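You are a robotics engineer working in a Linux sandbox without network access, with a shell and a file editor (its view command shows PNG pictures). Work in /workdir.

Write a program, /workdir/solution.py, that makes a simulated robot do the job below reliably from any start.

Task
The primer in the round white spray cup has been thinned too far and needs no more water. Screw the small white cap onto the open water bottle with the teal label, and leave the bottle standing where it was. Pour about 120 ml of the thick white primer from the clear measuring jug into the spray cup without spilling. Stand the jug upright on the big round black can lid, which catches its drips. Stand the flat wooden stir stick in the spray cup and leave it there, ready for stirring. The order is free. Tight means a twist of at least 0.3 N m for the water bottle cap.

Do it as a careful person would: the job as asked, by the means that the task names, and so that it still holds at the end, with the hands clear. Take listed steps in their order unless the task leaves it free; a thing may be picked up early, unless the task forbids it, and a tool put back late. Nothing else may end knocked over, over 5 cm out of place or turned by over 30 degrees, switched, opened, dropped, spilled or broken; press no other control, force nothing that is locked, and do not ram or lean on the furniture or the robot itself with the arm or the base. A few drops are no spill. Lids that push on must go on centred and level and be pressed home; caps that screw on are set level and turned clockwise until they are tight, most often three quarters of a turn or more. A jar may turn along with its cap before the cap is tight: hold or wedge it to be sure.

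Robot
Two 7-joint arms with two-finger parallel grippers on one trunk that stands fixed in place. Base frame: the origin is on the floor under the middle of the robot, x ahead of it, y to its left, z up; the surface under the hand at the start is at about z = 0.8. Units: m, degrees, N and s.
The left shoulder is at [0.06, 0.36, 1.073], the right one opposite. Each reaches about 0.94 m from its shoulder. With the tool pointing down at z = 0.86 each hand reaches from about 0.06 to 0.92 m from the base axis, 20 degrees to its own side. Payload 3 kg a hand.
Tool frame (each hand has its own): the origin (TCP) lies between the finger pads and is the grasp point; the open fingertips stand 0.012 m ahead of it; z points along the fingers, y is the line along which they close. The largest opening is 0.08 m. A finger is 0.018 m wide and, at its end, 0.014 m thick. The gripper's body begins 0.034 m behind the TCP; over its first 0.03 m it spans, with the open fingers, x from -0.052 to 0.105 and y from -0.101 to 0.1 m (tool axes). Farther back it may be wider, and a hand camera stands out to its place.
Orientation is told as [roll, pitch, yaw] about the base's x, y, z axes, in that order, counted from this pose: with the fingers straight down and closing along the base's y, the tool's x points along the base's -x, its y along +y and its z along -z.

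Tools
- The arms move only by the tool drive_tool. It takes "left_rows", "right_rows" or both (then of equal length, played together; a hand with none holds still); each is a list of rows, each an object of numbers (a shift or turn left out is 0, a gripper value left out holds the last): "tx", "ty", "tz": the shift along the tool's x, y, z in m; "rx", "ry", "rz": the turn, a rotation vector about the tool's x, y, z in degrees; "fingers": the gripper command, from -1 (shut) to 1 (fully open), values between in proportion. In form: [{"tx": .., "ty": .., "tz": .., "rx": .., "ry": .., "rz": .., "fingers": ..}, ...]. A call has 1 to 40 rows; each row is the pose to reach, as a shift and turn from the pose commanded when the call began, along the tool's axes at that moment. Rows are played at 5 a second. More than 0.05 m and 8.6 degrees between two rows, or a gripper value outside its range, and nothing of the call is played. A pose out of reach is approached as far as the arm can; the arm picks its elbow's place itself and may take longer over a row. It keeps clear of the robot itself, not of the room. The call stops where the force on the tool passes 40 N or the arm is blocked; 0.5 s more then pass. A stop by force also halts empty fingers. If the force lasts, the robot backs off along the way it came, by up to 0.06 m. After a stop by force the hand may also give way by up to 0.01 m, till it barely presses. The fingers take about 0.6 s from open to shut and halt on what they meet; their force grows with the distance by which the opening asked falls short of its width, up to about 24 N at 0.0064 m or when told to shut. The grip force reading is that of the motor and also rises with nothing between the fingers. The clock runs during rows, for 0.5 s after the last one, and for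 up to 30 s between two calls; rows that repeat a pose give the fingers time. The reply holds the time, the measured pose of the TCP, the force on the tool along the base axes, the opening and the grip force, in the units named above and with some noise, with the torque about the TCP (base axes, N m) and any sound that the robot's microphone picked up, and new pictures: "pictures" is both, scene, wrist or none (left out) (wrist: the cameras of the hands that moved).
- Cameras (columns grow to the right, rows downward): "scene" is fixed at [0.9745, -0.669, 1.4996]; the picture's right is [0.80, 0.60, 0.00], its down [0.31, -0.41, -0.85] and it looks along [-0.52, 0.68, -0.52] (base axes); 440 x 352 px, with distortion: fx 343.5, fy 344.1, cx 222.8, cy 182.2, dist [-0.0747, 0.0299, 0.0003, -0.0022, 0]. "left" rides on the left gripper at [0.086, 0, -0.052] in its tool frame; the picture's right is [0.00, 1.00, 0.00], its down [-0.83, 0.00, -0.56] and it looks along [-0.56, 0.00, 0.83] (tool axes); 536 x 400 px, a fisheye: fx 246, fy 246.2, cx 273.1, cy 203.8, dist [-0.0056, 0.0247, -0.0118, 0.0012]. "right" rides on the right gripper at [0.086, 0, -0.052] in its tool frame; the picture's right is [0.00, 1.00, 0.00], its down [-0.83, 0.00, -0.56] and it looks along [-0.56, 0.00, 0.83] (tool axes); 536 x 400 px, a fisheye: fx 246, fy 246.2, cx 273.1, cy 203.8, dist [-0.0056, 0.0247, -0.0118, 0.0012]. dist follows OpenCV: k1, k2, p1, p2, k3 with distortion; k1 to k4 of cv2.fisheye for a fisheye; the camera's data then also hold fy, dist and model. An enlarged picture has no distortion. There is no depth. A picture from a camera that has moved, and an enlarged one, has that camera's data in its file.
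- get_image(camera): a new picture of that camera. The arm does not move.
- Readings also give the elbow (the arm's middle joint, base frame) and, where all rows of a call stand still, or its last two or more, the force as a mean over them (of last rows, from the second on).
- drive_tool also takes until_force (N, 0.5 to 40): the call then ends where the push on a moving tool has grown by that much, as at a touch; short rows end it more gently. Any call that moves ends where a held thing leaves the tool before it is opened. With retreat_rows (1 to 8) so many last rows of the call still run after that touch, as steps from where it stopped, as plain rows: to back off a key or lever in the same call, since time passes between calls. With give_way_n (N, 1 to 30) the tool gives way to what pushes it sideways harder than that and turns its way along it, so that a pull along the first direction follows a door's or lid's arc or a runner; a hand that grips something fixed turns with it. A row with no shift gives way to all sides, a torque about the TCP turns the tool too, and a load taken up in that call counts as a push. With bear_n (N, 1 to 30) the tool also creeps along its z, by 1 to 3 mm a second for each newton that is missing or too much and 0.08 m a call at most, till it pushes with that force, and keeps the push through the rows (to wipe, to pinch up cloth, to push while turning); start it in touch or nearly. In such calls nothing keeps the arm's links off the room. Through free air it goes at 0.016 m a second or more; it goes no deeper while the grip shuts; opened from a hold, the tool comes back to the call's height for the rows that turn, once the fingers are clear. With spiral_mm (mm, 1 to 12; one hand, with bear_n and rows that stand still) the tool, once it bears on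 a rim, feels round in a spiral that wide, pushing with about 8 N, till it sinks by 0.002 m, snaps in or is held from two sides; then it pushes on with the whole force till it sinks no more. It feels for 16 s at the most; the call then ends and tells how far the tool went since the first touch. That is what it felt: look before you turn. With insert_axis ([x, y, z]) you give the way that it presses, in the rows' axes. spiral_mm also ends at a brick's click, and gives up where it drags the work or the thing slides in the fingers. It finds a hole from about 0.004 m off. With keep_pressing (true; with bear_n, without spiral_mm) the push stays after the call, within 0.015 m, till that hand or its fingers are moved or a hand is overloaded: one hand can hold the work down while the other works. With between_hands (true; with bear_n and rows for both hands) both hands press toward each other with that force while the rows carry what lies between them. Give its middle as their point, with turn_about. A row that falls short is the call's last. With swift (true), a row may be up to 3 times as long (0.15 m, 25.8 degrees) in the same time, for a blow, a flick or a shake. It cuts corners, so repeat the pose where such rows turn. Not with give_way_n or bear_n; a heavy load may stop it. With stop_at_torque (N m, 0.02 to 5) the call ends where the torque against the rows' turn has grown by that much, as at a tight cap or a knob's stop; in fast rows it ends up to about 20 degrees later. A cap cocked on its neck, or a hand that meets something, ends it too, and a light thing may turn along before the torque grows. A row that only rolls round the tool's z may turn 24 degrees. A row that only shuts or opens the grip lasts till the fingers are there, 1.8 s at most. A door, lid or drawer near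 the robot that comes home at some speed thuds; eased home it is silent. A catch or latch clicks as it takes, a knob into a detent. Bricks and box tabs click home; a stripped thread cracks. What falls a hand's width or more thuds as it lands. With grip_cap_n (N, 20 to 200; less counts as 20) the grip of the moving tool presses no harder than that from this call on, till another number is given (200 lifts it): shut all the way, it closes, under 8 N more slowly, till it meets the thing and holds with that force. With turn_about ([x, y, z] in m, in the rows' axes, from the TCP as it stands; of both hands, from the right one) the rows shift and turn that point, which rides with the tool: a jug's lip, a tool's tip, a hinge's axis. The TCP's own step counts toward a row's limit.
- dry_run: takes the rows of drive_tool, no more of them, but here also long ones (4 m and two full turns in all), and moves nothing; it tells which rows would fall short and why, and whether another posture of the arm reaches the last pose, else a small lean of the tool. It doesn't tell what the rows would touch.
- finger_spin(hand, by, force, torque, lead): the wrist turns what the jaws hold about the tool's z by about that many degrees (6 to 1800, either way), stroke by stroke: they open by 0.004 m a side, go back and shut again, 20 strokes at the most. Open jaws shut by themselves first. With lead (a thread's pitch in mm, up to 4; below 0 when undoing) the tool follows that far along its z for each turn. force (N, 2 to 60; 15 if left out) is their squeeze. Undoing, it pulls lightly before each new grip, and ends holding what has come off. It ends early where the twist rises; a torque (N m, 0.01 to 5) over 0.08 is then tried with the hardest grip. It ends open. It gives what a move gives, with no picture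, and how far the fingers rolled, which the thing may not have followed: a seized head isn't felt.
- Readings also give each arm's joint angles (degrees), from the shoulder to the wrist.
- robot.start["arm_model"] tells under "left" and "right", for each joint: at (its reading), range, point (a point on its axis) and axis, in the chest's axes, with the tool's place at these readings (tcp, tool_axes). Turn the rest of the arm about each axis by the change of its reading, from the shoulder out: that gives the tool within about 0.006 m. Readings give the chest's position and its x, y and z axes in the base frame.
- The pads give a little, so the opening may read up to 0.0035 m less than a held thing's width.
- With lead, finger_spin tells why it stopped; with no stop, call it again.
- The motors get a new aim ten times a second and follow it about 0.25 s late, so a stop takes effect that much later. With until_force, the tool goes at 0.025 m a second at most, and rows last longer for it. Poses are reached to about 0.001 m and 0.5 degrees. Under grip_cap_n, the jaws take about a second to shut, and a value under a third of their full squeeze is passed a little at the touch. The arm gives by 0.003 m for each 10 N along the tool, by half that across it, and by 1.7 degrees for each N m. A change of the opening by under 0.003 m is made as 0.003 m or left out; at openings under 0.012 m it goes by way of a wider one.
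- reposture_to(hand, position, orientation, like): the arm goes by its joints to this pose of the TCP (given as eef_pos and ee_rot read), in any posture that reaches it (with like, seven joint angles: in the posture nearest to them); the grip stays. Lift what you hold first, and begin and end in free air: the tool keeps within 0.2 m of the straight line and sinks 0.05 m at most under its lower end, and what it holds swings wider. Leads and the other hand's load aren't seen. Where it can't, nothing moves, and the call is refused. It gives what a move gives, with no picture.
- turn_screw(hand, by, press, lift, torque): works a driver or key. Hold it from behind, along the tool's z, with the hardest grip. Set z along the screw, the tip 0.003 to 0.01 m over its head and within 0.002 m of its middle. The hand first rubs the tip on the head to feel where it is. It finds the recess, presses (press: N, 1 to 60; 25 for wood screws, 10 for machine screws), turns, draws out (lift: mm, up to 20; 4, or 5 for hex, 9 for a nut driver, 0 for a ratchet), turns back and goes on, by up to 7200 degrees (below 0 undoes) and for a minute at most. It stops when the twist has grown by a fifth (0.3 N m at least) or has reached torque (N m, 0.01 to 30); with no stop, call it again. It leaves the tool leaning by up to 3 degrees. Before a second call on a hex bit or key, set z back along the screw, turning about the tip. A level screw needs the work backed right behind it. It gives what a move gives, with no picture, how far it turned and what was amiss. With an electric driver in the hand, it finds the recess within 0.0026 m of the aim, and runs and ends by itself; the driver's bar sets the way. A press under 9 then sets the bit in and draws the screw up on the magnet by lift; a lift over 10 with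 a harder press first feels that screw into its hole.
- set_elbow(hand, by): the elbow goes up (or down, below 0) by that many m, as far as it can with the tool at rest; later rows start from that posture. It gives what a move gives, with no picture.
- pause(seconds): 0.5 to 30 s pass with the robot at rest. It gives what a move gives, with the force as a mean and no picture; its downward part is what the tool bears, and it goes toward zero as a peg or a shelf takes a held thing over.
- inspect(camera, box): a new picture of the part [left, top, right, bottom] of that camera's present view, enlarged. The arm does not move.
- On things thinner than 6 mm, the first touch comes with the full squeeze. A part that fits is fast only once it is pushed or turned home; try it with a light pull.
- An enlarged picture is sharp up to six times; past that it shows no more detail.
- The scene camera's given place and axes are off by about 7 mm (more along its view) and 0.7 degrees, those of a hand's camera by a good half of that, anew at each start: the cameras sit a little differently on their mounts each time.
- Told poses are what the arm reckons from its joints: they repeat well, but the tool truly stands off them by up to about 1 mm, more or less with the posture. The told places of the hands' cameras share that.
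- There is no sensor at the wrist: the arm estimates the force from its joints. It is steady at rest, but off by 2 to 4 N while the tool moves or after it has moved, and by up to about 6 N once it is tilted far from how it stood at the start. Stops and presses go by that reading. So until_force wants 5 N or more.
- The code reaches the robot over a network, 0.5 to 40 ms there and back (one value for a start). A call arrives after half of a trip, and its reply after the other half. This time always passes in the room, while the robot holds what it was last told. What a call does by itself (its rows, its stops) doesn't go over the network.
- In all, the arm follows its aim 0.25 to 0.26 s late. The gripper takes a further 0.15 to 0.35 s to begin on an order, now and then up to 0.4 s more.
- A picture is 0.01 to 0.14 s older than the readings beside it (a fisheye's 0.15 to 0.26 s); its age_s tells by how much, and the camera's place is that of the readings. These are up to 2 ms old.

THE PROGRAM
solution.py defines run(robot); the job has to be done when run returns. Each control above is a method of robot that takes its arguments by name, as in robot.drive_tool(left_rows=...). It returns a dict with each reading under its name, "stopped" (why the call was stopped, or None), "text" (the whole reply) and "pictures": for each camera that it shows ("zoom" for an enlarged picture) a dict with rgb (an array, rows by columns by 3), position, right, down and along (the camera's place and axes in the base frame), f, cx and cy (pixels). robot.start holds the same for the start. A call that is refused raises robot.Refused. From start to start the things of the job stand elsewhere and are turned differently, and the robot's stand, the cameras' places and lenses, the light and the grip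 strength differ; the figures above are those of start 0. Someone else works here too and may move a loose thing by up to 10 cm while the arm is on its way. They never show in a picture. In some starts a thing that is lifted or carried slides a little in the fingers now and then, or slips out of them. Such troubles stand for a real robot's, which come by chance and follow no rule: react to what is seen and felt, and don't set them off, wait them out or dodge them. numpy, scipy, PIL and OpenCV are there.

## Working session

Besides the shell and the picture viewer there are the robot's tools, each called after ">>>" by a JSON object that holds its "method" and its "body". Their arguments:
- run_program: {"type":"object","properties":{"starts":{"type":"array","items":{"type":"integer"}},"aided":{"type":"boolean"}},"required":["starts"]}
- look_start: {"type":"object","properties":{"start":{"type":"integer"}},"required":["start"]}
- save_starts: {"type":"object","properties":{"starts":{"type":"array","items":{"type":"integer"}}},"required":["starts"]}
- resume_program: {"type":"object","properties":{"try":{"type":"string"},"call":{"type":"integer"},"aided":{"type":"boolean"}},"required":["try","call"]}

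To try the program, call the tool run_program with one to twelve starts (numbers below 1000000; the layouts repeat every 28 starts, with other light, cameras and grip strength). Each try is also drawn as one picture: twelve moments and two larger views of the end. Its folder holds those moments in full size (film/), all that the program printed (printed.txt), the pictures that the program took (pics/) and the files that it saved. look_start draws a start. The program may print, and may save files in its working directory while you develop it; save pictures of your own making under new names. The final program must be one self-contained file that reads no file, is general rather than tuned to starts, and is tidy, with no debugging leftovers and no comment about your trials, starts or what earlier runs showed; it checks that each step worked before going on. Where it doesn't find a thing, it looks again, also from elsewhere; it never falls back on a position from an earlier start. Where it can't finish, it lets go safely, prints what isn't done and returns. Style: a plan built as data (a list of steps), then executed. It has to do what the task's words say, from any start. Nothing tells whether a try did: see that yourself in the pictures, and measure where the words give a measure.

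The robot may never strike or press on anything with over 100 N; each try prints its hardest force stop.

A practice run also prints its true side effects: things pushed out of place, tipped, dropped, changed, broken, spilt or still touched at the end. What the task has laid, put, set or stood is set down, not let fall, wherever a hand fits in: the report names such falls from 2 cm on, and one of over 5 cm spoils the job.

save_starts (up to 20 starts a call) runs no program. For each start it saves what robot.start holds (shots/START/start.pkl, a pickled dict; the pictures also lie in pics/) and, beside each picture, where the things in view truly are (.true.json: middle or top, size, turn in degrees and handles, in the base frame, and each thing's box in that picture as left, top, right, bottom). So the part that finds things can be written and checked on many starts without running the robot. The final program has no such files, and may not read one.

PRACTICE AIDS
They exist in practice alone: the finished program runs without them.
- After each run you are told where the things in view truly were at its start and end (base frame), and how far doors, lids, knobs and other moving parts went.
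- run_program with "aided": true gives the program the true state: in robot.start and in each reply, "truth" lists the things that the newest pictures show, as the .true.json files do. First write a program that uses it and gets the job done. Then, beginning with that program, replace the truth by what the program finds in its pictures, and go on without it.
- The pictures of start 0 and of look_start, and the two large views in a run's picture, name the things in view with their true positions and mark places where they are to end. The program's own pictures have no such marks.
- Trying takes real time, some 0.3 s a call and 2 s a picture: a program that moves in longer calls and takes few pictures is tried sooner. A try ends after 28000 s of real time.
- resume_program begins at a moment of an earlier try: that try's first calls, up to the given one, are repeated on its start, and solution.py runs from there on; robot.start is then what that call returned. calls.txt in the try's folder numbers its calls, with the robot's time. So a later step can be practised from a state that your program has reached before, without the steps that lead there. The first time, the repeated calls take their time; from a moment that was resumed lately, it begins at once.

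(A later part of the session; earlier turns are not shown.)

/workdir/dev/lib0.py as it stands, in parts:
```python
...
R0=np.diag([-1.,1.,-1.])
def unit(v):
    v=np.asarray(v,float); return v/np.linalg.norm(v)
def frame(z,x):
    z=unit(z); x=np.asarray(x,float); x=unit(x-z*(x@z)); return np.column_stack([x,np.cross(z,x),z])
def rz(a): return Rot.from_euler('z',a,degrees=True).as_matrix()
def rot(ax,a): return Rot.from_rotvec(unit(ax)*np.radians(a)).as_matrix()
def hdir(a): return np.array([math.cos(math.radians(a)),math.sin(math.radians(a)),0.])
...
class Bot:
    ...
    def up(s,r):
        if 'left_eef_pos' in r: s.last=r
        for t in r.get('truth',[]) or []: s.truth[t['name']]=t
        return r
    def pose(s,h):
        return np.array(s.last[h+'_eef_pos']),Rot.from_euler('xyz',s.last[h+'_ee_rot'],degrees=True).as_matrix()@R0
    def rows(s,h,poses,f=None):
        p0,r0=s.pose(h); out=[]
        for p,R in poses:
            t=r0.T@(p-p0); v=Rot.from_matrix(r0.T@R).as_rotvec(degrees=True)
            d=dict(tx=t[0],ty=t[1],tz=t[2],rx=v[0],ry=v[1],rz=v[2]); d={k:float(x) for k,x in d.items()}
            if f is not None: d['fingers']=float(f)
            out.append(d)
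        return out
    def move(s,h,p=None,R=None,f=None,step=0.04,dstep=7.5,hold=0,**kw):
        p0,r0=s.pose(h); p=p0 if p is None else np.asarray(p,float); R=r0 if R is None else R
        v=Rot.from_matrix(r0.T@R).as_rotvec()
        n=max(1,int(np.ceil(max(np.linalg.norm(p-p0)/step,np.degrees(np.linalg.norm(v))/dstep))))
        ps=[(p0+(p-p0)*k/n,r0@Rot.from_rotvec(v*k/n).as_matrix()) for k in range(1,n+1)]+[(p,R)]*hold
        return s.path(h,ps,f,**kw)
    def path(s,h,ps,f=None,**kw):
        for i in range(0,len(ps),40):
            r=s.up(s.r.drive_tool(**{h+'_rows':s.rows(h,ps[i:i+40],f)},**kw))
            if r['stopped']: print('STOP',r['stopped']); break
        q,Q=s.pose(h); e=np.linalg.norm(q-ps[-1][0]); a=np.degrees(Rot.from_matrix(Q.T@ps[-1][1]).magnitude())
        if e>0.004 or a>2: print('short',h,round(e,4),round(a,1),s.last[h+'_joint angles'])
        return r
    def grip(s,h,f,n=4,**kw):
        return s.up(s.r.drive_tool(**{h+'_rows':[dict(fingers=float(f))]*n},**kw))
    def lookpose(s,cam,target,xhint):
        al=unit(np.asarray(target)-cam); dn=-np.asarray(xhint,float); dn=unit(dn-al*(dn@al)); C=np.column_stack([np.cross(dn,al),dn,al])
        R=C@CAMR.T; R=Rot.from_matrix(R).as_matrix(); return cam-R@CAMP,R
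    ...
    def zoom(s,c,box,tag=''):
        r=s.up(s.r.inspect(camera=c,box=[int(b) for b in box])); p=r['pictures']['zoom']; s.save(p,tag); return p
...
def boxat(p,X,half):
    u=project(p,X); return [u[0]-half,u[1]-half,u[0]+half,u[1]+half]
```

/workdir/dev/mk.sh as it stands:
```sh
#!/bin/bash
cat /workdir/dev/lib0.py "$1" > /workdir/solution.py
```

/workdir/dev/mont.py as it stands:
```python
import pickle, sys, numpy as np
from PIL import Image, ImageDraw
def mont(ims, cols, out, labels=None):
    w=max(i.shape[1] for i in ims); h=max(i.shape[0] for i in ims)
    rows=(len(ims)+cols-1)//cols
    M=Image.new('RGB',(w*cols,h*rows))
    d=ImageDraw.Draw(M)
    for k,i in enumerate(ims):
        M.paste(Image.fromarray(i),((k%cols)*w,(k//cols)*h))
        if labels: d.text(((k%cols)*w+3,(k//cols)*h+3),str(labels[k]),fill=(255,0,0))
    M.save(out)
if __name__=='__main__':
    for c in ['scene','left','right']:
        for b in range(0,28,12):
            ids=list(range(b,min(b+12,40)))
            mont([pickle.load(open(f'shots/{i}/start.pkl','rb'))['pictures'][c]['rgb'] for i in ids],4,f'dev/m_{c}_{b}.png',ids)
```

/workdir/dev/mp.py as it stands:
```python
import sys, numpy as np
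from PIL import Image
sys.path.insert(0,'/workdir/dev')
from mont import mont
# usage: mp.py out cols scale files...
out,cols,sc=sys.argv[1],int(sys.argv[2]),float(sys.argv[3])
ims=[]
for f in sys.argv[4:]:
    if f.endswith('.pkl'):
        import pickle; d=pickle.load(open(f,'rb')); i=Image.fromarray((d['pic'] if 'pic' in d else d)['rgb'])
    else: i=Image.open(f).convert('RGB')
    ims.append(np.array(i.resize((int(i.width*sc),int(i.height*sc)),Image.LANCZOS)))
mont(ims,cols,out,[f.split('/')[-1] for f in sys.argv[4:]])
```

>>> {"method": "run_program", "body": {"starts": [0], "aided": true}}

```text
start 0: the program ran to its end; ended at 66 s after 46 calls; force stops 0; side effects: none; picture: runs/005_start0/film.png
truly, at the start (base frame, m): water bottle middle [0.386, -0.261, 0.899], turned -81.0 degrees; measuring jug middle [0.475, 0.018, 0.872], turned 87.0 degrees; spray cup middle [0.852, 0.028, 0.86], turned 4.0 degrees; primer can lid middle [0.48, 0.28, 0.804], turned -90.0 degrees; stir stick middle [0.338, 0.05, 0.802], turned -97.0 degrees; water bottle cap middle [0.47, -0.25, 0.805], turned -90.0 degrees
truly, at the end (base frame, m): water bottle middle [0.386, -0.261, 0.899], turned -81.0 degrees; measuring jug middle [0.473, 0.021, 0.872], turned 87.0 degrees; spray cup middle [0.852, 0.028, 0.86], turned 4.0 degrees; primer can lid middle [0.48, 0.28, 0.804], turned -90.0 degrees; stir stick middle [0.338, 0.05, 0.802], turned -97.0 degrees
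.26, 0.17, -0.16] w 0.0218 g 24.1 q [8.9, 12.3, 3.3, 140.7, 90.9, 71.7, 27.9]
lifted [0.475, 0.025, 0.885] 87.0 13 [0.794, 0.975] [[0.479, 0.101, 0.91]]
wait t 17.8 left [0.4791, 0.0954, 0.9303] [-0.4, 74.8, 86.7] F [-0.4, -3.2, -3.9] T [0.23, 0.16, -0.15] w 0.0218 g 24.4 q [8.9, 12.3, 3.3, 140.8, 91.0, 71.7, 27.9]
wait [0.475, 0.024, 0.885] 87.0 13 [0.794, 0.976] [[0.479, 0.101, 0.911]]
down t 19.9 left [0.4794, 0.0957, 0.9006] [-0.1, 75.7, 87.0] F [1.5, -1.8, 0.2] T [0.14, 0.32, -0.24] w 0.022 g 23.7 q [8.5, 17.5, 3.3, 139.2, 91.9, 72.5, 24.0]
open [0.475, 0.017, 0.872] 87.0 0 [0.8, 0.945] [[0.479, 0.097, 0.88]]
closed t 30.5 left [0.4791, 0.0926, 0.9221] [0.0, 44.8, 86.7] F [1.0, 0.6, 0.4] T [0.28, 0.44, -0.06] w 0.022 g 24.3 q [11.4, 4.8, 12.6, 141.4, 73.1, 42.4, 50.0]
closed [0.474, 0.017, 0.873] 87.0 0 [0.8, 0.945] [[0.479, 0.097, 0.88]]
lifted t 32.6 left [0.4787, 0.0929, 0.952] [0.0, 44.9, 87.1] F [-0.1, -1.1, -5.8] T [0.22, 0.29, -0.13] w 0.022 g 23.8 q [11.2, 0.4, 12.4, 142.0, 70.4, 44.4, 54.6]
lifted [0.475, 0.031, 0.885] 87.0 13 [0.794, 0.976] [[0.479, 0.108, 0.911]]
wait t 38.2 left [0.4787, 0.0928, 0.952] [0.0, 45.0, 87.1] F [0.1, -1.0, -5.6] T [0.18, 0.27, -0.13] w 0.022 g 23.9 q [11.2, 0.4, 12.4, 142.0, 70.5, 44.4, 54.5]
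wait [0.475, 0.031, 0.885] 87.0 13 [0.794, 0.976] [[0.479, 0.108, 0.911]]
down t 40.3 left [0.4787, 0.0932, 0.9234] [-0.2, 45.7, 87.0] F [-0.1, 0.6, 1.6] T [0.1, 0.23, -0.05] w 0.022 g 23.9 q [11.2, 4.6, 12.5, 141.6, 74.3, 43.0, 49.0]
open [0.474, 0.018, 0.872] 87.0 0 [0.8, 0.945] [[0.479, 0.098, 0.88]]
closed t 52.0 left [0.4779, 0.0877, 0.9265] [-0.1, 10.0, 86.9] F [-0.7, 2.0, -0.4] T [0.01, 0.09, 0.0] w 0.022 g 24.0 q [4.8, 3.4, 26.9, 140.3, 13.5, 32.5, 107.4]
closed [0.473, 0.018, 0.873] 87.0 0 [0.8, 0.945] [[0.478, 0.099, 0.88]]
lifted t 54.3 left [0.4785, 0.0886, 0.9554] [0.2, 9.8, 87.3] F [0.3, 0.8, -4.3] T [0.19, 0.04, 0.03] w 0.022 g 23.6 q [4.6, -0.3, 26.7, 139.0, 14.6, 37.6, 107.3]
lifted [0.475, 0.035, 0.885] 87.0 14 [0.794, 0.977] [[0.479, 0.111, 0.912]]
wait t 59.9 left [0.4783, 0.0886, 0.9555] [0.2, 9.9, 87.3] F [0.4, 0.8, -4.1] T [0.17, 0.01, 0.05] w 0.022 g 24.1 q [4.6, -0.4, 26.7, 139.1, 14.7, 37.6, 107.3]
wait [0.475, 0.035, 0.885] 87.0 14 [0.794, 0.977] [[0.479, 0.111, 0.912]]
down t 61.8 left [0.4774, 0.0891, 0.9289] [-0.1, 10.5, 86.7] F [1.0, 3.0, 0.8] T [-0.39, 0.18, 0.09] w 0.022 g 23.9 q [4.8, 2.9, 26.7, 140.4, 14.6, 32.8, 106.2]
open [0.473, 0.021, 0.872] 87.0 0 [0.8, 0.945] [[0.478, 0.101, 0.88]]
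```

```bash
cd /workdir; cat > dev/e4.py <<'E'
def run(robot):
    b=Bot(robot); T=b.truth; Z=np.array([0,0,1.])
    def jugf():
        t=T['measuring jug']; u=hdir(t['yaw']); c=np.array(t['centre'])-0.0145*u; c[2]=0.8; return c,u
    c,u=jugf()
    h='left'
    # observer: right hand camera looks level at the jug from the front
    p,R=b.lookpose(c+[0.25,-0.12,0.2],c+[0,0.03,0.14],[0,0,1]); 
    b.move('right',[0.4,-0.5,1.2],R0)
    def tj(tag,z=False):
        pic=b.pic('scene'); t=T['measuring jug']; print(tag,t['centre'],t['yaw'],t['tilt'],t['foot_top_z'],t.get('handles'))
        if z: b.zoom('scene',boxat(pic,b.pose(h)[0]-[0,0.03,0.03],50),tag)
    def S(tag):
        l=b.last; print('   ',tag,l[h+'_eef_pos'],l[h+'_ee_rot'],'F',l[h+'_ft_force'],'T',l[h+'_ft_torque'],'w',l[h+'_width'],l[h+'_grasp_force'])
    for al,dep in [(22,0.028),(22,0.012)]:
        c,u=jugf()
        w=rz(al)@u; z=unit(-Z-0.08*w); y=unit(w-z*(w@z)); R=np.column_stack([np.cross(y,z),y,z])
        g=c+(0.0588-0.08*dep)*w+(0.145-dep)*Z
        b.move(h,g-0.08*z,R,f=-0.3); b.move(h,g,R,step=0.02,hold=1)
        b.grip(h,-1,6); S('closed'); b.pic(h,'closed'); tj('closed',1)
        g,R=b.pose(h)
        b.move(h,g+0.12*Z,R,step=0.008,hold=2); S('lifted'); tj('lifted',1)
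        b.up(robot.pause(seconds=5)); tj('wait')
        ax=np.cross(Z,-u)
        for a in (25,45,55):
            b.move(h,g+0.12*Z,rot(ax,a)@R,dstep=3,hold=2); S('tilt%d'%a); tj('tilt%d'%a,a==55)
        b.up(robot.pause(seconds=10)); tj('wait')
        b.move(h,g+0.12*Z,R,dstep=3,hold=2); tj('back')
        b.move(h,g+0.002*Z,R,step=0.008,hold=1); S('down')
        b.grip(h,-0.3,5); tj('open')
        b.move(h,g-0.08*z,R)
E
dev/mk.sh dev/e4.py
```

```text
(no output)
```

>>> {"method": "run_program", "body": {"starts": [0], "aided": true}}

```text
start 0: the program ran to its end; ended at 89 s after 53 calls; force stops 0; side effects: none; picture: runs/006_start0/film.png
truly, at the start (base frame, m): water bottle middle [0.386, -0.261, 0.899], turned -81.0 degrees; measuring jug middle [0.475, 0.018, 0.872], turned 87.0 degrees; spray cup middle [0.852, 0.028, 0.86], turned 4.0 degrees; primer can lid middle [0.48, 0.28, 0.804], turned -90.0 degrees; stir stick middle [0.338, 0.05, 0.802], turned -97.0 degrees; water bottle cap middle [0.47, -0.25, 0.805], turned -90.0 degrees
truly, at the end (base frame, m): water bottle middle [0.386, -0.261, 0.899], turned -81.0 degrees; measuring jug middle [0.472, 0.021, 0.872], turned 88.0 degrees; spray cup middle [0.852, 0.028, 0.86], turned 4.0 degrees; primer can lid middle [0.48, 0.28, 0.804], turned -90.0 degrees; stir stick middle [0.338, 0.05, 0.802], turned -97.0 degrees; water bottle cap middle [0.47, -0.25, 0.805], turned -90.0 degrees
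 0.018, 0.873] 88.0 0 [0.8, 0.946] [[0.478, 0.099, 0.879]]
    lifted [0.4562, 0.0578, 1.0368] [-4.6, 0.2, 18.6] F [-0.2, -1.6, -7.5] T [0.51, 0.15, -0.06] w 0.0046 24.1
lifted [0.474, 0.02, 0.992] 88.0 0 [0.919, 1.066] [[0.477, 0.1, 0.999]]
wait [0.474, 0.02, 0.992] 88.0 0 [0.919, 1.065] [[0.477, 0.1, 0.999]]
    tilt25 [0.4564, 0.0567, 1.0369] [18.8, -9.3, 16.8] F [0.1, -0.6, -5.6] T [0.22, 0.19, -0.04] w 0.0046 24.3
tilt25 [0.476, 0.04, 0.981] 88.0 25 [0.879, 1.084] [[0.479, 0.11, 1.021]]
    tilt45 [0.4562, 0.056, 1.0373] [38.4, -15.0, 12.7] F [-0.4, 0.7, -7.7] T [-0.02, 0.13, 0.12] w 0.0046 24.4
tilt45 [0.477, 0.06, 0.979] 88.0 45 [0.866, 1.092] [[0.478, 0.112, 1.041]]
    tilt55 [0.4568, 0.0571, 1.0367] [48.0, -17.4, 10.2] F [0.3, -0.8, -7.2] T [0.07, 0.15, 0.18] w 0.0046 23.6
tilt55 [0.478, 0.07, 0.981] 88.0 54 [0.867, 1.094] [[0.479, 0.111, 1.05]]
wait [0.478, 0.07, 0.981] 89.0 54 [0.867, 1.094] [[0.479, 0.112, 1.05]]
back [0.475, 0.018, 0.992] 88.0 0 [0.919, 1.065] [[0.478, 0.099, 0.999]]
    down [0.456, 0.0575, 0.9193] [-4.4, 0.2, 18.7] F [0.4, -1.4, -6.8] T [0.47, 0.26, -0.03] w 0.0046 24.1
open [0.474, 0.02, 0.872] 88.0 0 [0.8, 0.945] [[0.476, 0.1, 0.88]]
    closed [0.4531, 0.0594, 0.9333] [-4.4, 0.0, 19.8] F [1.2, -2.5, 0.3] T [0.33, 0.19, 0.08] w 0.0046 23.7
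closed [0.473, 0.02, 0.873] 87.0 0 [0.8, 0.946] [[0.477, 0.101, 0.88]]
    lifted [0.4528, 0.0604, 1.0526] [-4.6, 0.1, 20.0] F [1.2, 0.0, -7.3] T [0.48, 0.36, -0.06] w 0.0046 23.5
lifted [0.473, 0.022, 0.992] 88.0 0 [0.919, 1.065] [[0.476, 0.102, 0.999]]
wait [0.473, 0.022, 0.992] 88.0 0 [0.919, 1.065] [[0.476, 0.102, 0.999]]
    tilt25 [0.4533, 0.0598, 1.0546] [18.6, -9.3, 17.7] F [0.9, -0.4, -6.7] T [0.19, 0.26, 0.05] w 0.0046 24.4
tilt25 [0.475, 0.049, 0.983] 87.0 24 [0.881, 1.085] [[0.478, 0.119, 1.023]]
    tilt45 [0.4533, 0.0589, 1.0529] [38.5, -15.1, 14.1] F [-0.2, 0.6, -6.4] T [-0.05, 0.22, 0.16] w 0.0046 24.4
tilt45 [0.475, 0.074, 0.983] 87.0 45 [0.87, 1.096] [[0.478, 0.126, 1.045]]
    tilt55 [0.4531, 0.059, 1.0526] [48.8, -17.7, 10.9] F [1.6, -0.7, -5.9] T [0.05, 0.36, 0.24] w 0.0046 24.2
tilt55 [0.475, 0.086, 0.986] 87.0 55 [0.873, 1.1] [[0.478, 0.126, 1.056]]
wait [0.475, 0.086, 0.986] 87.0 55 [0.873, 1.1] [[0.478, 0.126, 1.056]]
back [0.472, 0.021, 0.992] 87.0 0 [0.919, 1.065] [[0.476, 0.102, 1.0]]
    down [0.4529, 0.0592, 0.9354] [-4.2, 0.2, 20.1] F [1.2, -0.2, -7.9] T [0.36, 0.28, 0.03] w 0.0046 24.2
open [0.472, 0.021, 0.872] 88.0 0 [0.8, 0.945] [[0.475, 0.101, 0.88]]
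```

```bash
cd /workdir; cat > dev/reach.py <<'E'
import sys,json,pickle,numpy as np
sys.path.insert(0,'dev')
from lib0 import *
Z=np.array([0,0,1.])
SH={'left':np.array([0.06,0.36,1.073]),'right':np.array([0.06,-0.36,1.073])}
def truth(i):
    th={}
    for j in (i%28,i%28+28):
        if j>=40: continue
        for c in ['scene','left','right']:
            for t in json.load(open(f'/workdir/shots/{j}/pics/000_{c}.true.json'))['things']: th[t['name']]=t
    return th
def margin(h,p,z):
    C=p-0.207*z; v=SH[h]-C; a=v@z; r=np.linalg.norm(v-a*z); return 0.719-np.hypot(a,r-0.088)
def pourpose(cup,az,th,al,be,dep):
    # jug frame: x=spout dir
    w=rz(al)@np.array([-1.,0,0]); z=unit(-Z-0.08*w); y=unit(w-z*(w@z)); z=rot(y,be)@z
    g=(0.0588-0.08*dep)*w+(0.145-dep)*Z
    J=rz(az)@rot([0,1,0],th); sp=np.array([0.072,0,0.145])
    return np.array([cup[0],cup[1],0.945])+J@(g-sp),J@z
if __name__=='__main__':
  for i in range(28):
    cup=truth(i)['spray cup']['centre']; out=[]
    h=min(SH,key=lambda h:np.linalg.norm((SH[h]-cup)[:2])); d=np.linalg.norm((SH[h]-cup)[:2])
    if d<0.78: continue
    for al,bes,dep in [(22,[0],0.025),(22,[-25,25],0.012),(40,[0],0.025),(40,[-25,25],0.012),(60,[0],0.025),(60,[-25,25],0.012),(90,[0],.025),(90,[-25,25],.012)]:
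        best=max((min(margin(h,*pourpose(cup,az,th,s*al,be,dep)) for th in (55,78)),az,s*al,be) for az in range(90,271,5) for s in(1,-1) for be in bes)
        out.append('%.3f(%d,%d,%d)'%best)
    print(i,h,round(d,3),*out)
E
python3 dev/reach.py
```

```text
0 left 0.859 -0.002(200,22,0) 0.056(230,22,-25) 0.017(105,-40,0) 0.070(225,40,-25) 0.037(210,60,0) 0.077(95,-60,25) 0.057(105,-90,0) 0.076(205,90,-25)
2 right 0.831 0.026(240,22,0) 0.084(125,-22,25) 0.045(145,-40,0) 0.098(265,40,-25) 0.065(250,60,0) 0.105(135,-60,25) 0.085(145,-90,0) 0.104(245,90,-25)
7 right 0.784 0.073(155,-22,0) 0.131(270,22,-25) 0.092(250,40,0) 0.145(130,-40,25) 0.112(145,-60,0) 0.153(260,60,-25) 0.132(250,90,0) 0.151(150,-90,25)
13 left 0.813 0.044(115,-22,0) 0.101(230,22,-25) 0.063(210,40,0) 0.115(90,-40,25) 0.082(105,-60,0) 0.123(220,60,-25) 0.102(210,90,0) 0.122(110,-90,25)
14 right 0.876 -0.019(245,22,0) 0.038(130,-22,25) -0.000(150,-40,0) 0.052(270,40,-25) 0.019(255,60,0) 0.060(140,-60,25) 0.039(150,-90,0) 0.059(155,-90,25)
16 right 0.827 0.030(145,-22,0) 0.087(260,22,-25) 0.049(240,40,0) 0.101(120,-40,25) 0.068(135,-60,0) 0.109(250,60,-25) 0.088(240,90,0) 0.108(140,-90,25)
21 left 0.873 -0.016(200,22,0) 0.041(230,22,-25) 0.003(105,-40,0) 0.055(225,40,-25) 0.022(210,60,0) 0.063(95,-60,25) 0.042(105,-90,0) 0.062(110,-90,25)
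24 left 0.807 0.050(205,22,0) 0.107(90,-22,25) 0.069(110,-40,0) 0.121(230,40,-25) 0.088(215,60,0) 0.129(100,-60,25) 0.109(110,-90,0) 0.128(210,90,-25)
25 right 0.792 0.065(150,-22,0) 0.122(265,22,-25) 0.084(245,40,0) 0.137(125,-40,25) 0.104(140,-60,0) 0.144(255,60,-25) 0.124(245,90,0) 0.143(145,-90,25)
26 right 0.81 0.048(240,22,0) 0.105(125,-22,25) 0.066(145,-40,0) 0.119(265,40,-25) 0.086(250,60,0) 0.127(135,-60,25) 0.106(145,-90,0) 0.125(245,90,-25)
27 left 0.842 0.016(200,22,0) 0.073(230,22,-25) 0.034(105,-40,0) 0.087(225,40,-25) 0.054(210,60,0) 0.095(95,-60,25) 0.074(105,-90,0) 0.093(205,90,-25)
```

```bash
cd /workdir; cat > dev/e5.py <<'E'
def run(robot):
    b=Bot(robot); T=b.truth; Z=np.array([0,0,1.])
    t=T['measuring jug']; u=hdir(t['yaw']); c=np.array(t['centre'])-0.0145*u; c[2]=0.8
    J0=rz(t['yaw']+180); cup=np.array(T['spray cup']['centre']); lid=np.array(T['primer can lid']['centre'])
    h='left'; o='right'
    def S(tag):
        l=b.last; print('   ',tag,l['clock'],l[h+'_eef_pos'],'F',l[h+'_ft_force'],'T',l[h+'_ft_torque'],'w',l[h+'_width'],l[h+'_joint angles'])
    def tj(tag):
        t=T['measuring jug']; print(tag,t['centre'],t['yaw'],t['tilt'],{k:v for k,v in t.items() if k not in('centre','yaw','tilt','size','name','box','foot_top_z','handles')})
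    def top(cc,tag):
        p,R=b.lookpose(cc+0.37*Z,cc,[-1,0,0]); b.move(h,p,R,hold=2); pic=b.pic(h,tag); b.zoom(h,boxat(pic,cc+0.1*Z,90),tag+'z')
    b.move(o,[0.45,-0.45,1.2],R0)
    top(c,'top0')
    al,be,dep=25,-15,0.018
    w=rz(al)@np.array([-1.,0,0]); z=unit(-Z-0.08*w); y=unit(w-z*(w@z)); z=rot(y,be)@z
    G=np.column_stack([np.cross(y,z),y,z]); g=(0.0578-0.08*dep)*w+(0.145-dep)*Z
    sp=np.array([0.072,0,0.145])
    az=200
    def pour(th,hh=0.945):
        J=rz(az)@rot([0,1,0],th); return np.array([cup[0],cup[1],hh])-0.008*hdir(az)+J@(g-sp),J@G
    p,R=c+J0@g,J0@G
    b.move(h,p+0.1*Z,R,f=-0.3); b.move(h,p,R,step=0.02,hold=1); b.grip(h,-1,6); S('closed')
    b.move(h,p+0.13*Z,R,step=0.015,hold=2); S('lifted'); b.pic(h,'inhand'); tj('lift')
    r=robot.dry_run(left_rows=b.rows(h,[pour(0,1.08),pour(40,0.99),pour(80),(pour(80)[0]+[0.4,0,0],pour(80)[1])])); print(r)
    # observer
    mouth=np.array([cup[0],cup[1],0.94])
    po,Ro=b.lookpose(mouth+0.30*hdir(az+90)+0.10*Z,mouth+0.04*Z,[0,0,-1]); 
    Ro=frame(hdir(az-90)*np.cos(0.1)-Z*np.sin(0.1),Z); po=mouth+0.27*hdir(az+90)+0.0*Z
    b.move(o,po+0.2*Z,Ro); b.move(o,po,Ro)
    b.move(h,*pour(0,1.08),step=0.02,dstep=4); b.move(h,*pour(40,0.99),step=0.02,dstep=4); b.move(h,*pour(50),step=0.01,dstep=2,hold=1)
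    pic=b.pic(o,'obs'); bx=boxat(pic,mouth+0.04*Z-0.05*hdir(az),105); bx=np.clip(bx,0,[536,400,536,400])
    b.pic(h,'inhand50')
    for th in (54,57,60,62,64,66,68,70,72):
        b.move(h,*pour(th),dstep=1,hold=3); b.zoom(o,bx,'th%d'%th); S(th); tj(th)
        if th in(66,72):
            b.up(robot.pause(seconds=4)); b.zoom(o,bx,'w%d'%th)
    b.pic(h,'inhand72')
    b.up(robot.pause(seconds=10)); b.zoom(o,bx,'w')
    b.path(h,[pour(a) for a in range(70,49,-4)]); b.zoom(o,bx,'back'); b.up(robot.pause(seconds=2))
    b.move(h,*pour(40,0.99),step=0.02,dstep=4); b.move(h,*pour(0,1.08),step=0.02,dstep=4)
    J=rz(az+30); L=np.array([lid[0],lid[1],0.806])
    b.move(h,L+J@g+0.12*Z,J@G,step=0.02,dstep=4); b.move(h,L+J@g+0.01*Z,J@G,step=0.02)
    b.move(h,L+J@g-0.008*Z,J@G,step=0.003,until_force=6); S('down')
    b.grip(h,-0.3,5); p,R=b.pose(h); b.move(h,p+0.1*Z,R)
    top(L-0.006*Z,'top1'); tj('end'); print(T['spray cup'])
E
dev/mk.sh dev/e5.py
```

```text
(no output)
```

>>> {"method": "run_program", "body": {"starts": [5], "aided": true}}

```text
start 5: the program ran to its end; ended at 84 s after 55 calls; force stops 0; side effects: none; picture: runs/007_start5/film.png
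truly, at the start (base frame, m): water bottle middle [0.336, -0.233, 0.899], turned 45.0 degrees; measuring jug middle [0.364, -0.03, 0.872], turned 81.0 degrees; spray cup middle [0.611, -0.016, 0.86], turned -76.0 degrees; primer can lid middle [0.38, 0.18, 0.804], turned -90.0 degrees; stir stick middle [0.225, -0.115, 0.802], turned 90.0 degrees
truly, at the end (base frame, m): water bottle middle [0.336, -0.233, 0.899], turned 45.0 degrees; measuring jug middle [0.389, 0.191, 0.881], turned 50.0 degrees; spray cup middle [0.611, -0.016, 0.86], turned -76.0 degrees; primer can lid middle [0.38, 0.18, 0.804], turned -90.0 degrees; stir stick middle [0.225, -0.115, 0.802], turned 90.0 degrees; dust sheet middle [0.875, -0.15, 0.8], its own corners [[0.475, 0.47, 0.8], [0.475, -0.77, 0.8], [1.275, -0.77, 0.8], [1.275, 0.47, 0.8]], 100% lying open; primer can middle [0.956, -0.166, 0.894], turned -148.0 degrees; water bottle cap middle [0.37, -0.35, 0.805], turned -90.0 degrees; paint can key middle [0.784, 0.121, 0.803], turned -51.0 degrees
id', 'centre': [0.38, 0.18, 0.804], 'size': [0.168, 0.168, 0.009], 'yaw': -90.0, 'tilt': 0, 'foot_top_z': [0.8, 0.809]}, {'name': 'stir stick', 'centre': [0.225, -0.115, 0.802], 'size': [0.305, 0.028, 0.004], 'yaw': 90.0, 'tilt': 0, 'foot_top_z': [0.8, 0.803]}, {'name': 'water bottle cap', 'centre': [0.37, -0.35, 0.805], 'size': [0.03, 0.03, 0.01], 'yaw': -90.0, 'tilt': 0, 'foot_top_z': [0.8, 0.81]}], 'pictures': {}}
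    54 28.8 [0.6916, 0.0388, 1.0344] F [-1.6, 2.2, -6.3] T [-0.11, 0.09, 0.07] w 0.0048 [64.3, 24.0, -42.6, 109.6, -85.2, 12.2, 59.0]
54 [0.721, 0.025, 0.972] 20.0 53 {}
    57 30.6 [0.6877, 0.0373, 1.0382] F [-4.0, 2.3, -6.8] T [-0.26, -0.13, 0.1] w 0.0048 [66.8, 23.7, -44.0, 109.8, -91.7, 14.5, 64.8]
57 [0.72, 0.025, 0.978] 20.0 56 {}
    60 32.4 [0.6826, 0.0353, 1.043] F [-2.4, 2.8, -6.6] T [-0.26, 0.09, -0.22] w 0.0048 [68.8, 22.8, -44.8, 110.6, -96.9, 17.2, 69.3]
60 [0.718, 0.024, 0.983] 20.0 59 {}
    62 34.1 [0.6798, 0.0343, 1.0448] F [-2.9, 3.1, -7.4] T [-0.08, 0.0, -0.04] w 0.0048 [71.6, 23.1, -47.1, 111.0, -100.2, 18.3, 72.9]
62 [0.717, 0.023, 0.986] 20.0 61 {}
    64 36.0 [0.6759, 0.0323, 1.0479] F [-3.1, 1.6, -7.2] T [0.04, 0.18, 0.28] w 0.0048 [73.2, 22.6, -47.4, 111.8, -103.3, 21.6, 75.7]
64 [0.716, 0.022, 0.991] 21.0 64 {}
    66 37.6 [0.6736, 0.0328, 1.0506] F [-4.6, 2.2, -7.2] T [-0.14, -0.02, -0.09] w 0.0048 [73.8, 21.9, -47.5, 112.3, -105.1, 22.5, 76.8]
66 [0.714, 0.023, 0.994] 20.0 64 {}
    68 43.9 [0.6689, 0.0303, 1.0523] F [-2.1, 2.9, -6.7] T [-0.18, 0.01, 0.07] w 0.0048 [75.3, 21.4, -47.6, 113.4, -108.0, 25.7, 78.9]
68 [0.712, 0.022, 0.997] 20.0 67 {}
    70 45.5 [0.6656, 0.0291, 1.0543] F [-4.6, 3.1, -7.5] T [-0.16, -0.1, -0.09] w 0.0048 [76.5, 21.0, -47.6, 114.2, -109.2, 28.5, 79.9]
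70 [0.71, 0.021, 1.001] 20.0 69 {}
    72 47.3 [0.6622, 0.0284, 1.0565] F [-4.6, 2.5, -6.6] T [-0.25, -0.02, 0.05] w 0.0048 [77.5, 20.5, -47.7, 115.1, -112.3, 30.9, 82.2]
72 [0.709, 0.021, 1.004] 20.0 71 {}
STOP stopped in row 4 (left hand): the force on the tool changed by as much as was asked; the commanded pose now lies on the row's line, as far along as the tool got
short left 0.0118 0.5 [19.7, -24.4, 2.5, 172.4, 13.6, 16.6, -5.1]
    down 78.4 [0.3948, 0.2342, 0.9368] F [-1.5, 2.4, -3.1] T [-0.01, -0.25, 0.0] w 0.0048 [19.7, -24.4, 2.5, 172.4, 13.6, 16.6, -5.1]
end [0.389, 0.191, 0.881] 50.0 0 {}
{'name': 'spray cup', 'centre': [0.611, -0.016, 0.86], 'size': [0.131, 0.131, 0.119], 'yaw': -76.0, 'tilt': 0, 'foot_top_z': [0.801, 0.92]}
```

```bash
cd /workdir; grep -o "^{'stopped.\{900\}" runs/007_start5/printed.txt | head -2; head -5 runs/007_start5/printed.txt | cut -c1-400; ls runs/007_start5/*.pkl | xargs -n1 basename | tr '\n' ' '; python3 dev/mp.py dev/v.png 5 0.7 runs/007_start5/x*th*.pkl runs/007_start5/x*_w*.pkl runs/007_start5/x*back.pkl runs/007_start5/x*inhand72.pkl runs/007_start5/x*inhand.pkl
```

```text
{'stopped': None, 'text': 'left hand would fall short: row 4 (row 4: the arm is stretched; short by 0.11 m and 0.0 degrees; no clear posture reaches the last pose from here)', 'left hand would fall short': 'row 4 (row 4: the arm is stretched; short by 0.11 m and 0.0 degrees; no clear posture reaches the last pose from here)', 'truth': [{'name': 'water bottle', 'centre': [0.336, -0.233, 0.899], 'size': [0.062, 0.062, 0.199], 'yaw': 45.0, 'tilt': 0, 'foot_top_z': [0.8, 0.999]}, {'name': 'measuring jug', 'centre': [0.363, -0.027, 1.0], 'size': [0.173, 0.12, 0.145], 'yaw': 80.0, 'tilt': 3, 'foot_top_z': [0.922, 1.077], 'handles': [[0.377, 0.051, 1.01]]}, {'name':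 'spray cup', 'centre': [0.611, -0.016, 0.86], 'size': [0.131, 0.131, 0.119], 'yaw': -76.0, 'tilt': 0, 'foot_top_z': [0.801, 0.92]}, {'name': 'primer can lid', 'centre': [0.38, 0.18, 0.804], 'size': [0.168, 0.168, 0.009], 'yaw': -90.0, 'tilt'
    closed 9.3 [0.3456, 0.0105, 0.9275] F [-1.5, -0.7, -0.5] T [0.04, -0.22, 0.0] w 0.0048 [24.7, -5.6, 27.5, 151.5, -23.3, 25.8, 89.4]
    lifted 12.1 [0.3461, 0.0098, 1.0568] F [-1.1, 0.9, -5.9] T [0.31, 0.05, -0.03] w 0.0051 [30.9, -21.3, 22.9, 144.8, -6.3, 46.1, 73.7]
lift [0.363, -0.027, 1.0] 80.0 3 {}
{'stopped': None, 'text': 'left hand would fall short: row 4 (row 4: the arm is stretched; short by 0.11 m and 0.0 degrees; no clear posture reaches the last pose from here)', 'left hand would fall short': 'row 4 (row 4: the arm is stretched; short by 0.11 m and 0.0 degrees; no clear posture reaches the last pose from here)', 'truth': [{'name': 'water bottle', 'centre': [0.336, -0.233, 0.899], 'si
    54 28.8 [0.6916, 0.0388, 1.0344] F [-1.6, 2.2, -6.3] T [-0.11, 0.09, 0.07] w 0.0048 [64.3, 24.0, -42.6, 109.6, -85.2, 12.2, 59.0]
x001_top0.pkl x002_top0z.pkl x003_inhand.pkl x004_obs.pkl x005_inhand50.pkl x006_th54.pkl x007_th57.pkl x008_th60.pkl x009_th62.pkl x010_th64.pkl x011_th66.pkl x012_w66.pkl x013_th68.pkl x014_th70.pkl x015_th72.pkl x016_w72.pkl x017_inhand72.pkl x018_w.pkl x019_back.pkl x020_top1.pkl x021_top1z.pkl 
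```

View /workdir/dev/v.png

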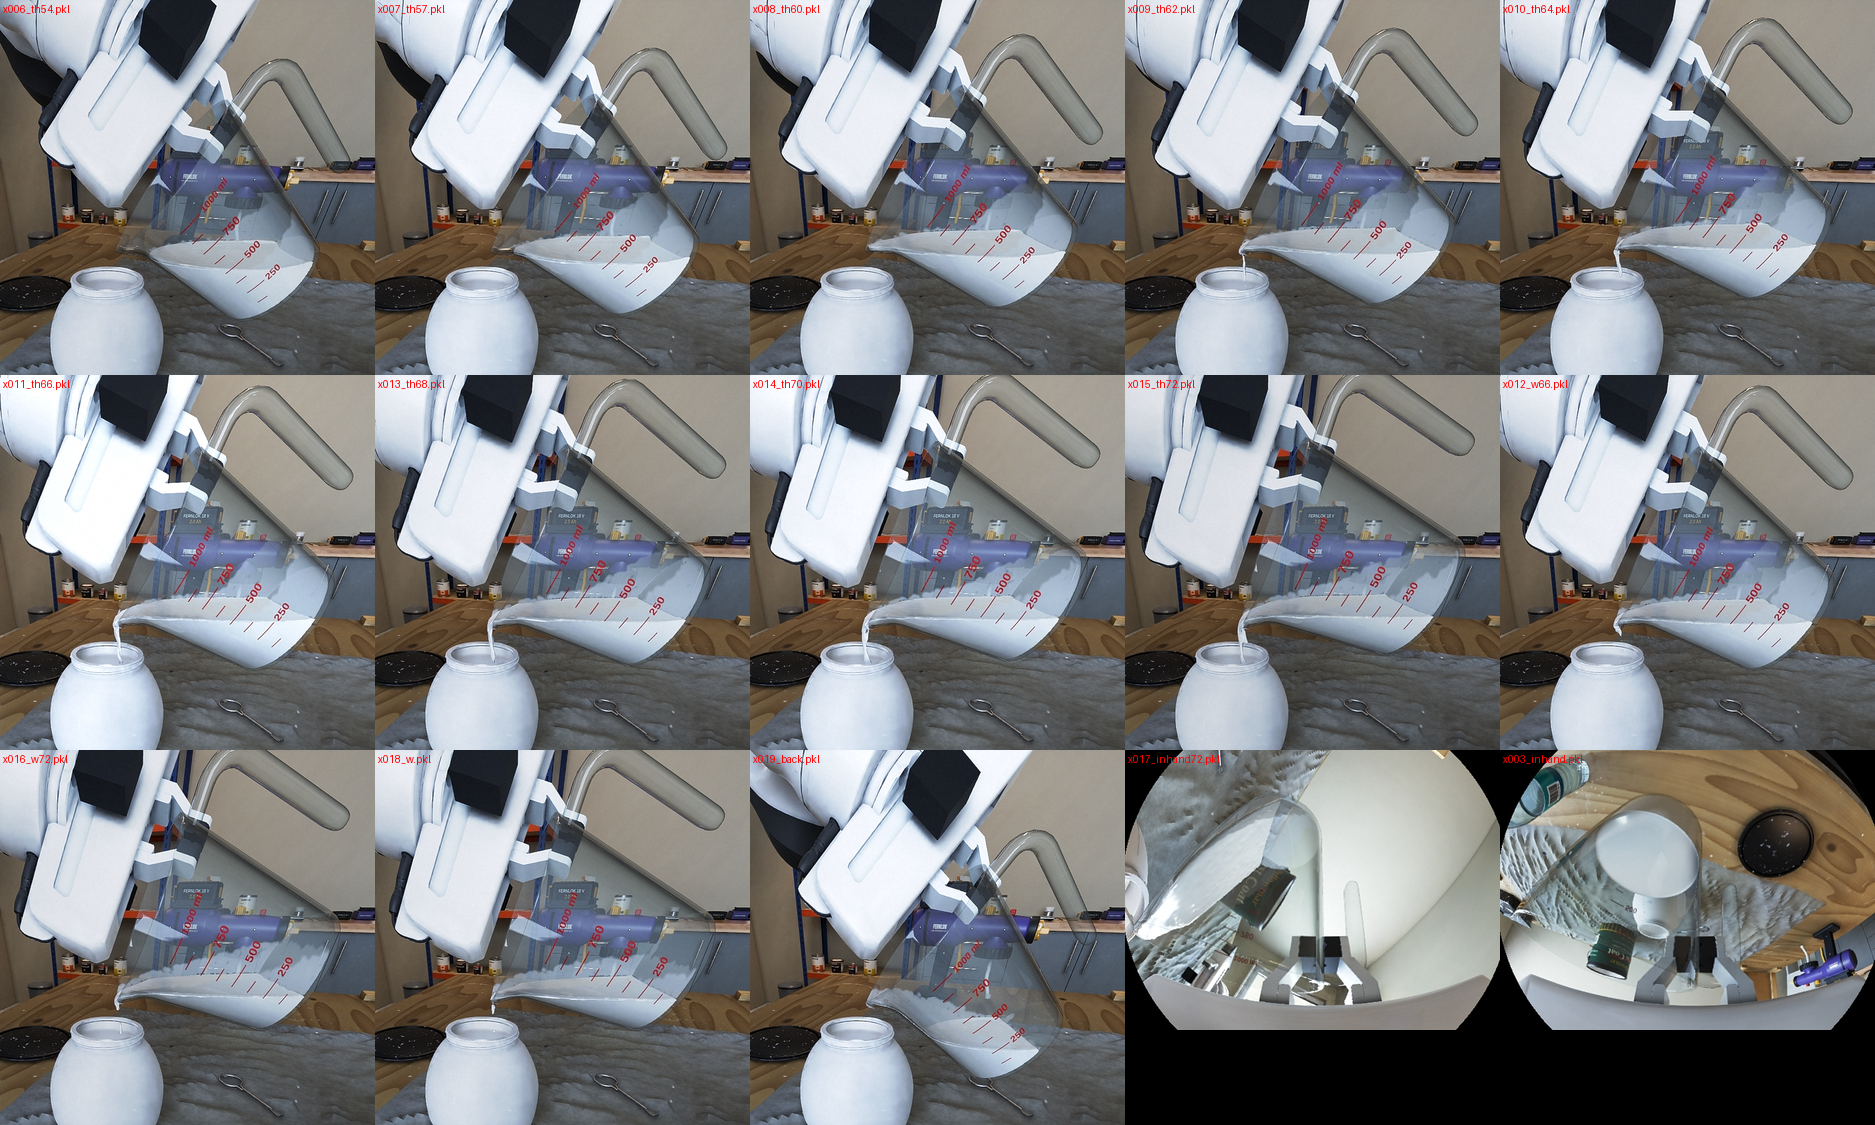

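```bash
cd /workdir
cat > dev/e6.py <<'E'
def run(robot):
    b=Bot(robot); T=b.truth; Z=np.array([0,0,1.]); data=[]
    def rec(tag,h,p):
        data.append(dict(tag=tag,hand=h,pic=p,truth={k:dict(v) for k,v in T.items()},pos=b.last[h+'_eef_pos'],rot=b.last[h+'_ee_rot'],width=b.last[h+'_width'],q=b.last[h+'_joint angles']))
    def both(PL,PR):
        rows={}; N=1
        for h,(p,R) in (('left',PL),('right',PR)):
            p0,r0=b.pose(h); N=max(N,int(np.ceil(max(np.linalg.norm(p-p0)/0.045,np.degrees(Rot.from_matrix(r0.T@R).magnitude())/8))))
        for h,(p,R) in (('left',PL),('right',PR)):
            p0,r0=b.pose(h); v=Rot.from_matrix(r0.T@R).as_rotvec()
            rows[h+'_rows']=b.rows(h,[(p0+(p-p0)*k/N,r0@Rot.from_rotvec(v*k/N).as_matrix()) for k in list(range(1,N+1))+[N,N]],1)
        r=b.up(robot.drive_tool(**rows,pictures='wrist'))
        if r['stopped']: print(r['stopped'])
        return r
    for k,(x,y,z,pitch,yaw) in enumerate([(0.46,0.2,1.14,34,0),(0.6,0.22,1.17,0,0),(0.5,0.25,1.15,0,-80),(0.55,0.25,1.15,0,-165)]):
        P=[(np.array([x,s*y,z]),rz(s*yaw)@rot([0,1,0],pitch)@R0) for s in(1,-1)]
        r=both(*P)
        for h in('left','right'): rec('survey%d'%k,h,r['pictures'][h])
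    both((np.array([0.5,0.3,1.15]),rz(-80)@R0),(np.array([0.5,-0.3,1.15]),rz(80)@R0))
    both((np.array([0.45,0.45,1.2]),R0),(np.array([0.45,-0.45,1.2]),R0))
    def shot(h,p,R,tag,zs):
        r=b.move(h,p,R,hold=2,pictures='wrist'); pic=r['pictures'][h]; rec(tag,h,pic)
        for nm,t,hf in zs:
            bx=np.clip(boxat(pic,t,hf),0,[536,400,536,400])
            try: rec(tag+'_'+nm,h,b.up(robot.inspect(camera=h,box=[int(v) for v in bx]))['pictures']['zoom'])
            except robot.Refused as e: print(e)
    C=lambda n:np.array(T[n]['centre'])
    jug,cup,bot,cap,st=C('measuring jug'),C('spray cup'),C('water bottle'),C('water bottle cap'),C('stir stick')
    hc='left' if cup[1]>0 else 'right'
    def cupshot(h):
        sh=np.array([0.06,0.36 if h=='left' else -0.36,0]); d=cup-sh; d[2]=0; a=np.degrees(np.arctan2(d[1],d[0])); L=np.linalg.norm(d)
        p=sh+unit(d)*min(L-0.05,0.72); p[2]=1.08
        shot(h,p,rz(a)@R0,'cup',[('z',cup+0.04*Z,75)])
    shot('left',*b.lookpose(jug+0.30*Z,jug,[-1,0,0]),'jug',[('z',jug+0.03*Z,105)])
    shot('left',jug+[-0.06,0,0.18],R0,'jug2',[('z',jug+0.03*Z,115)])
    if hc=='left': cupshot('left')
    b.move('left',[0.45,0.45,1.2],R0)
    shot('right',*b.lookpose(bot+0.27*Z,bot,[-1,0,0]),'bottle',[('z',bot,60)])
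    shot('right',bot+[0,0,0.15],R0,'bottle2',[('z',bot+0.09*Z,70)])
    shot('right',*b.lookpose(st+0.36*Z,st,[-1,0,0]),'stick',[('z',st,115)])
    if hc=='right': cupshot('right')
    pickle.dump(data,open('data.pkl','wb'))
E
dev/mk.sh dev/e6.py
```

```text
(no output)
```

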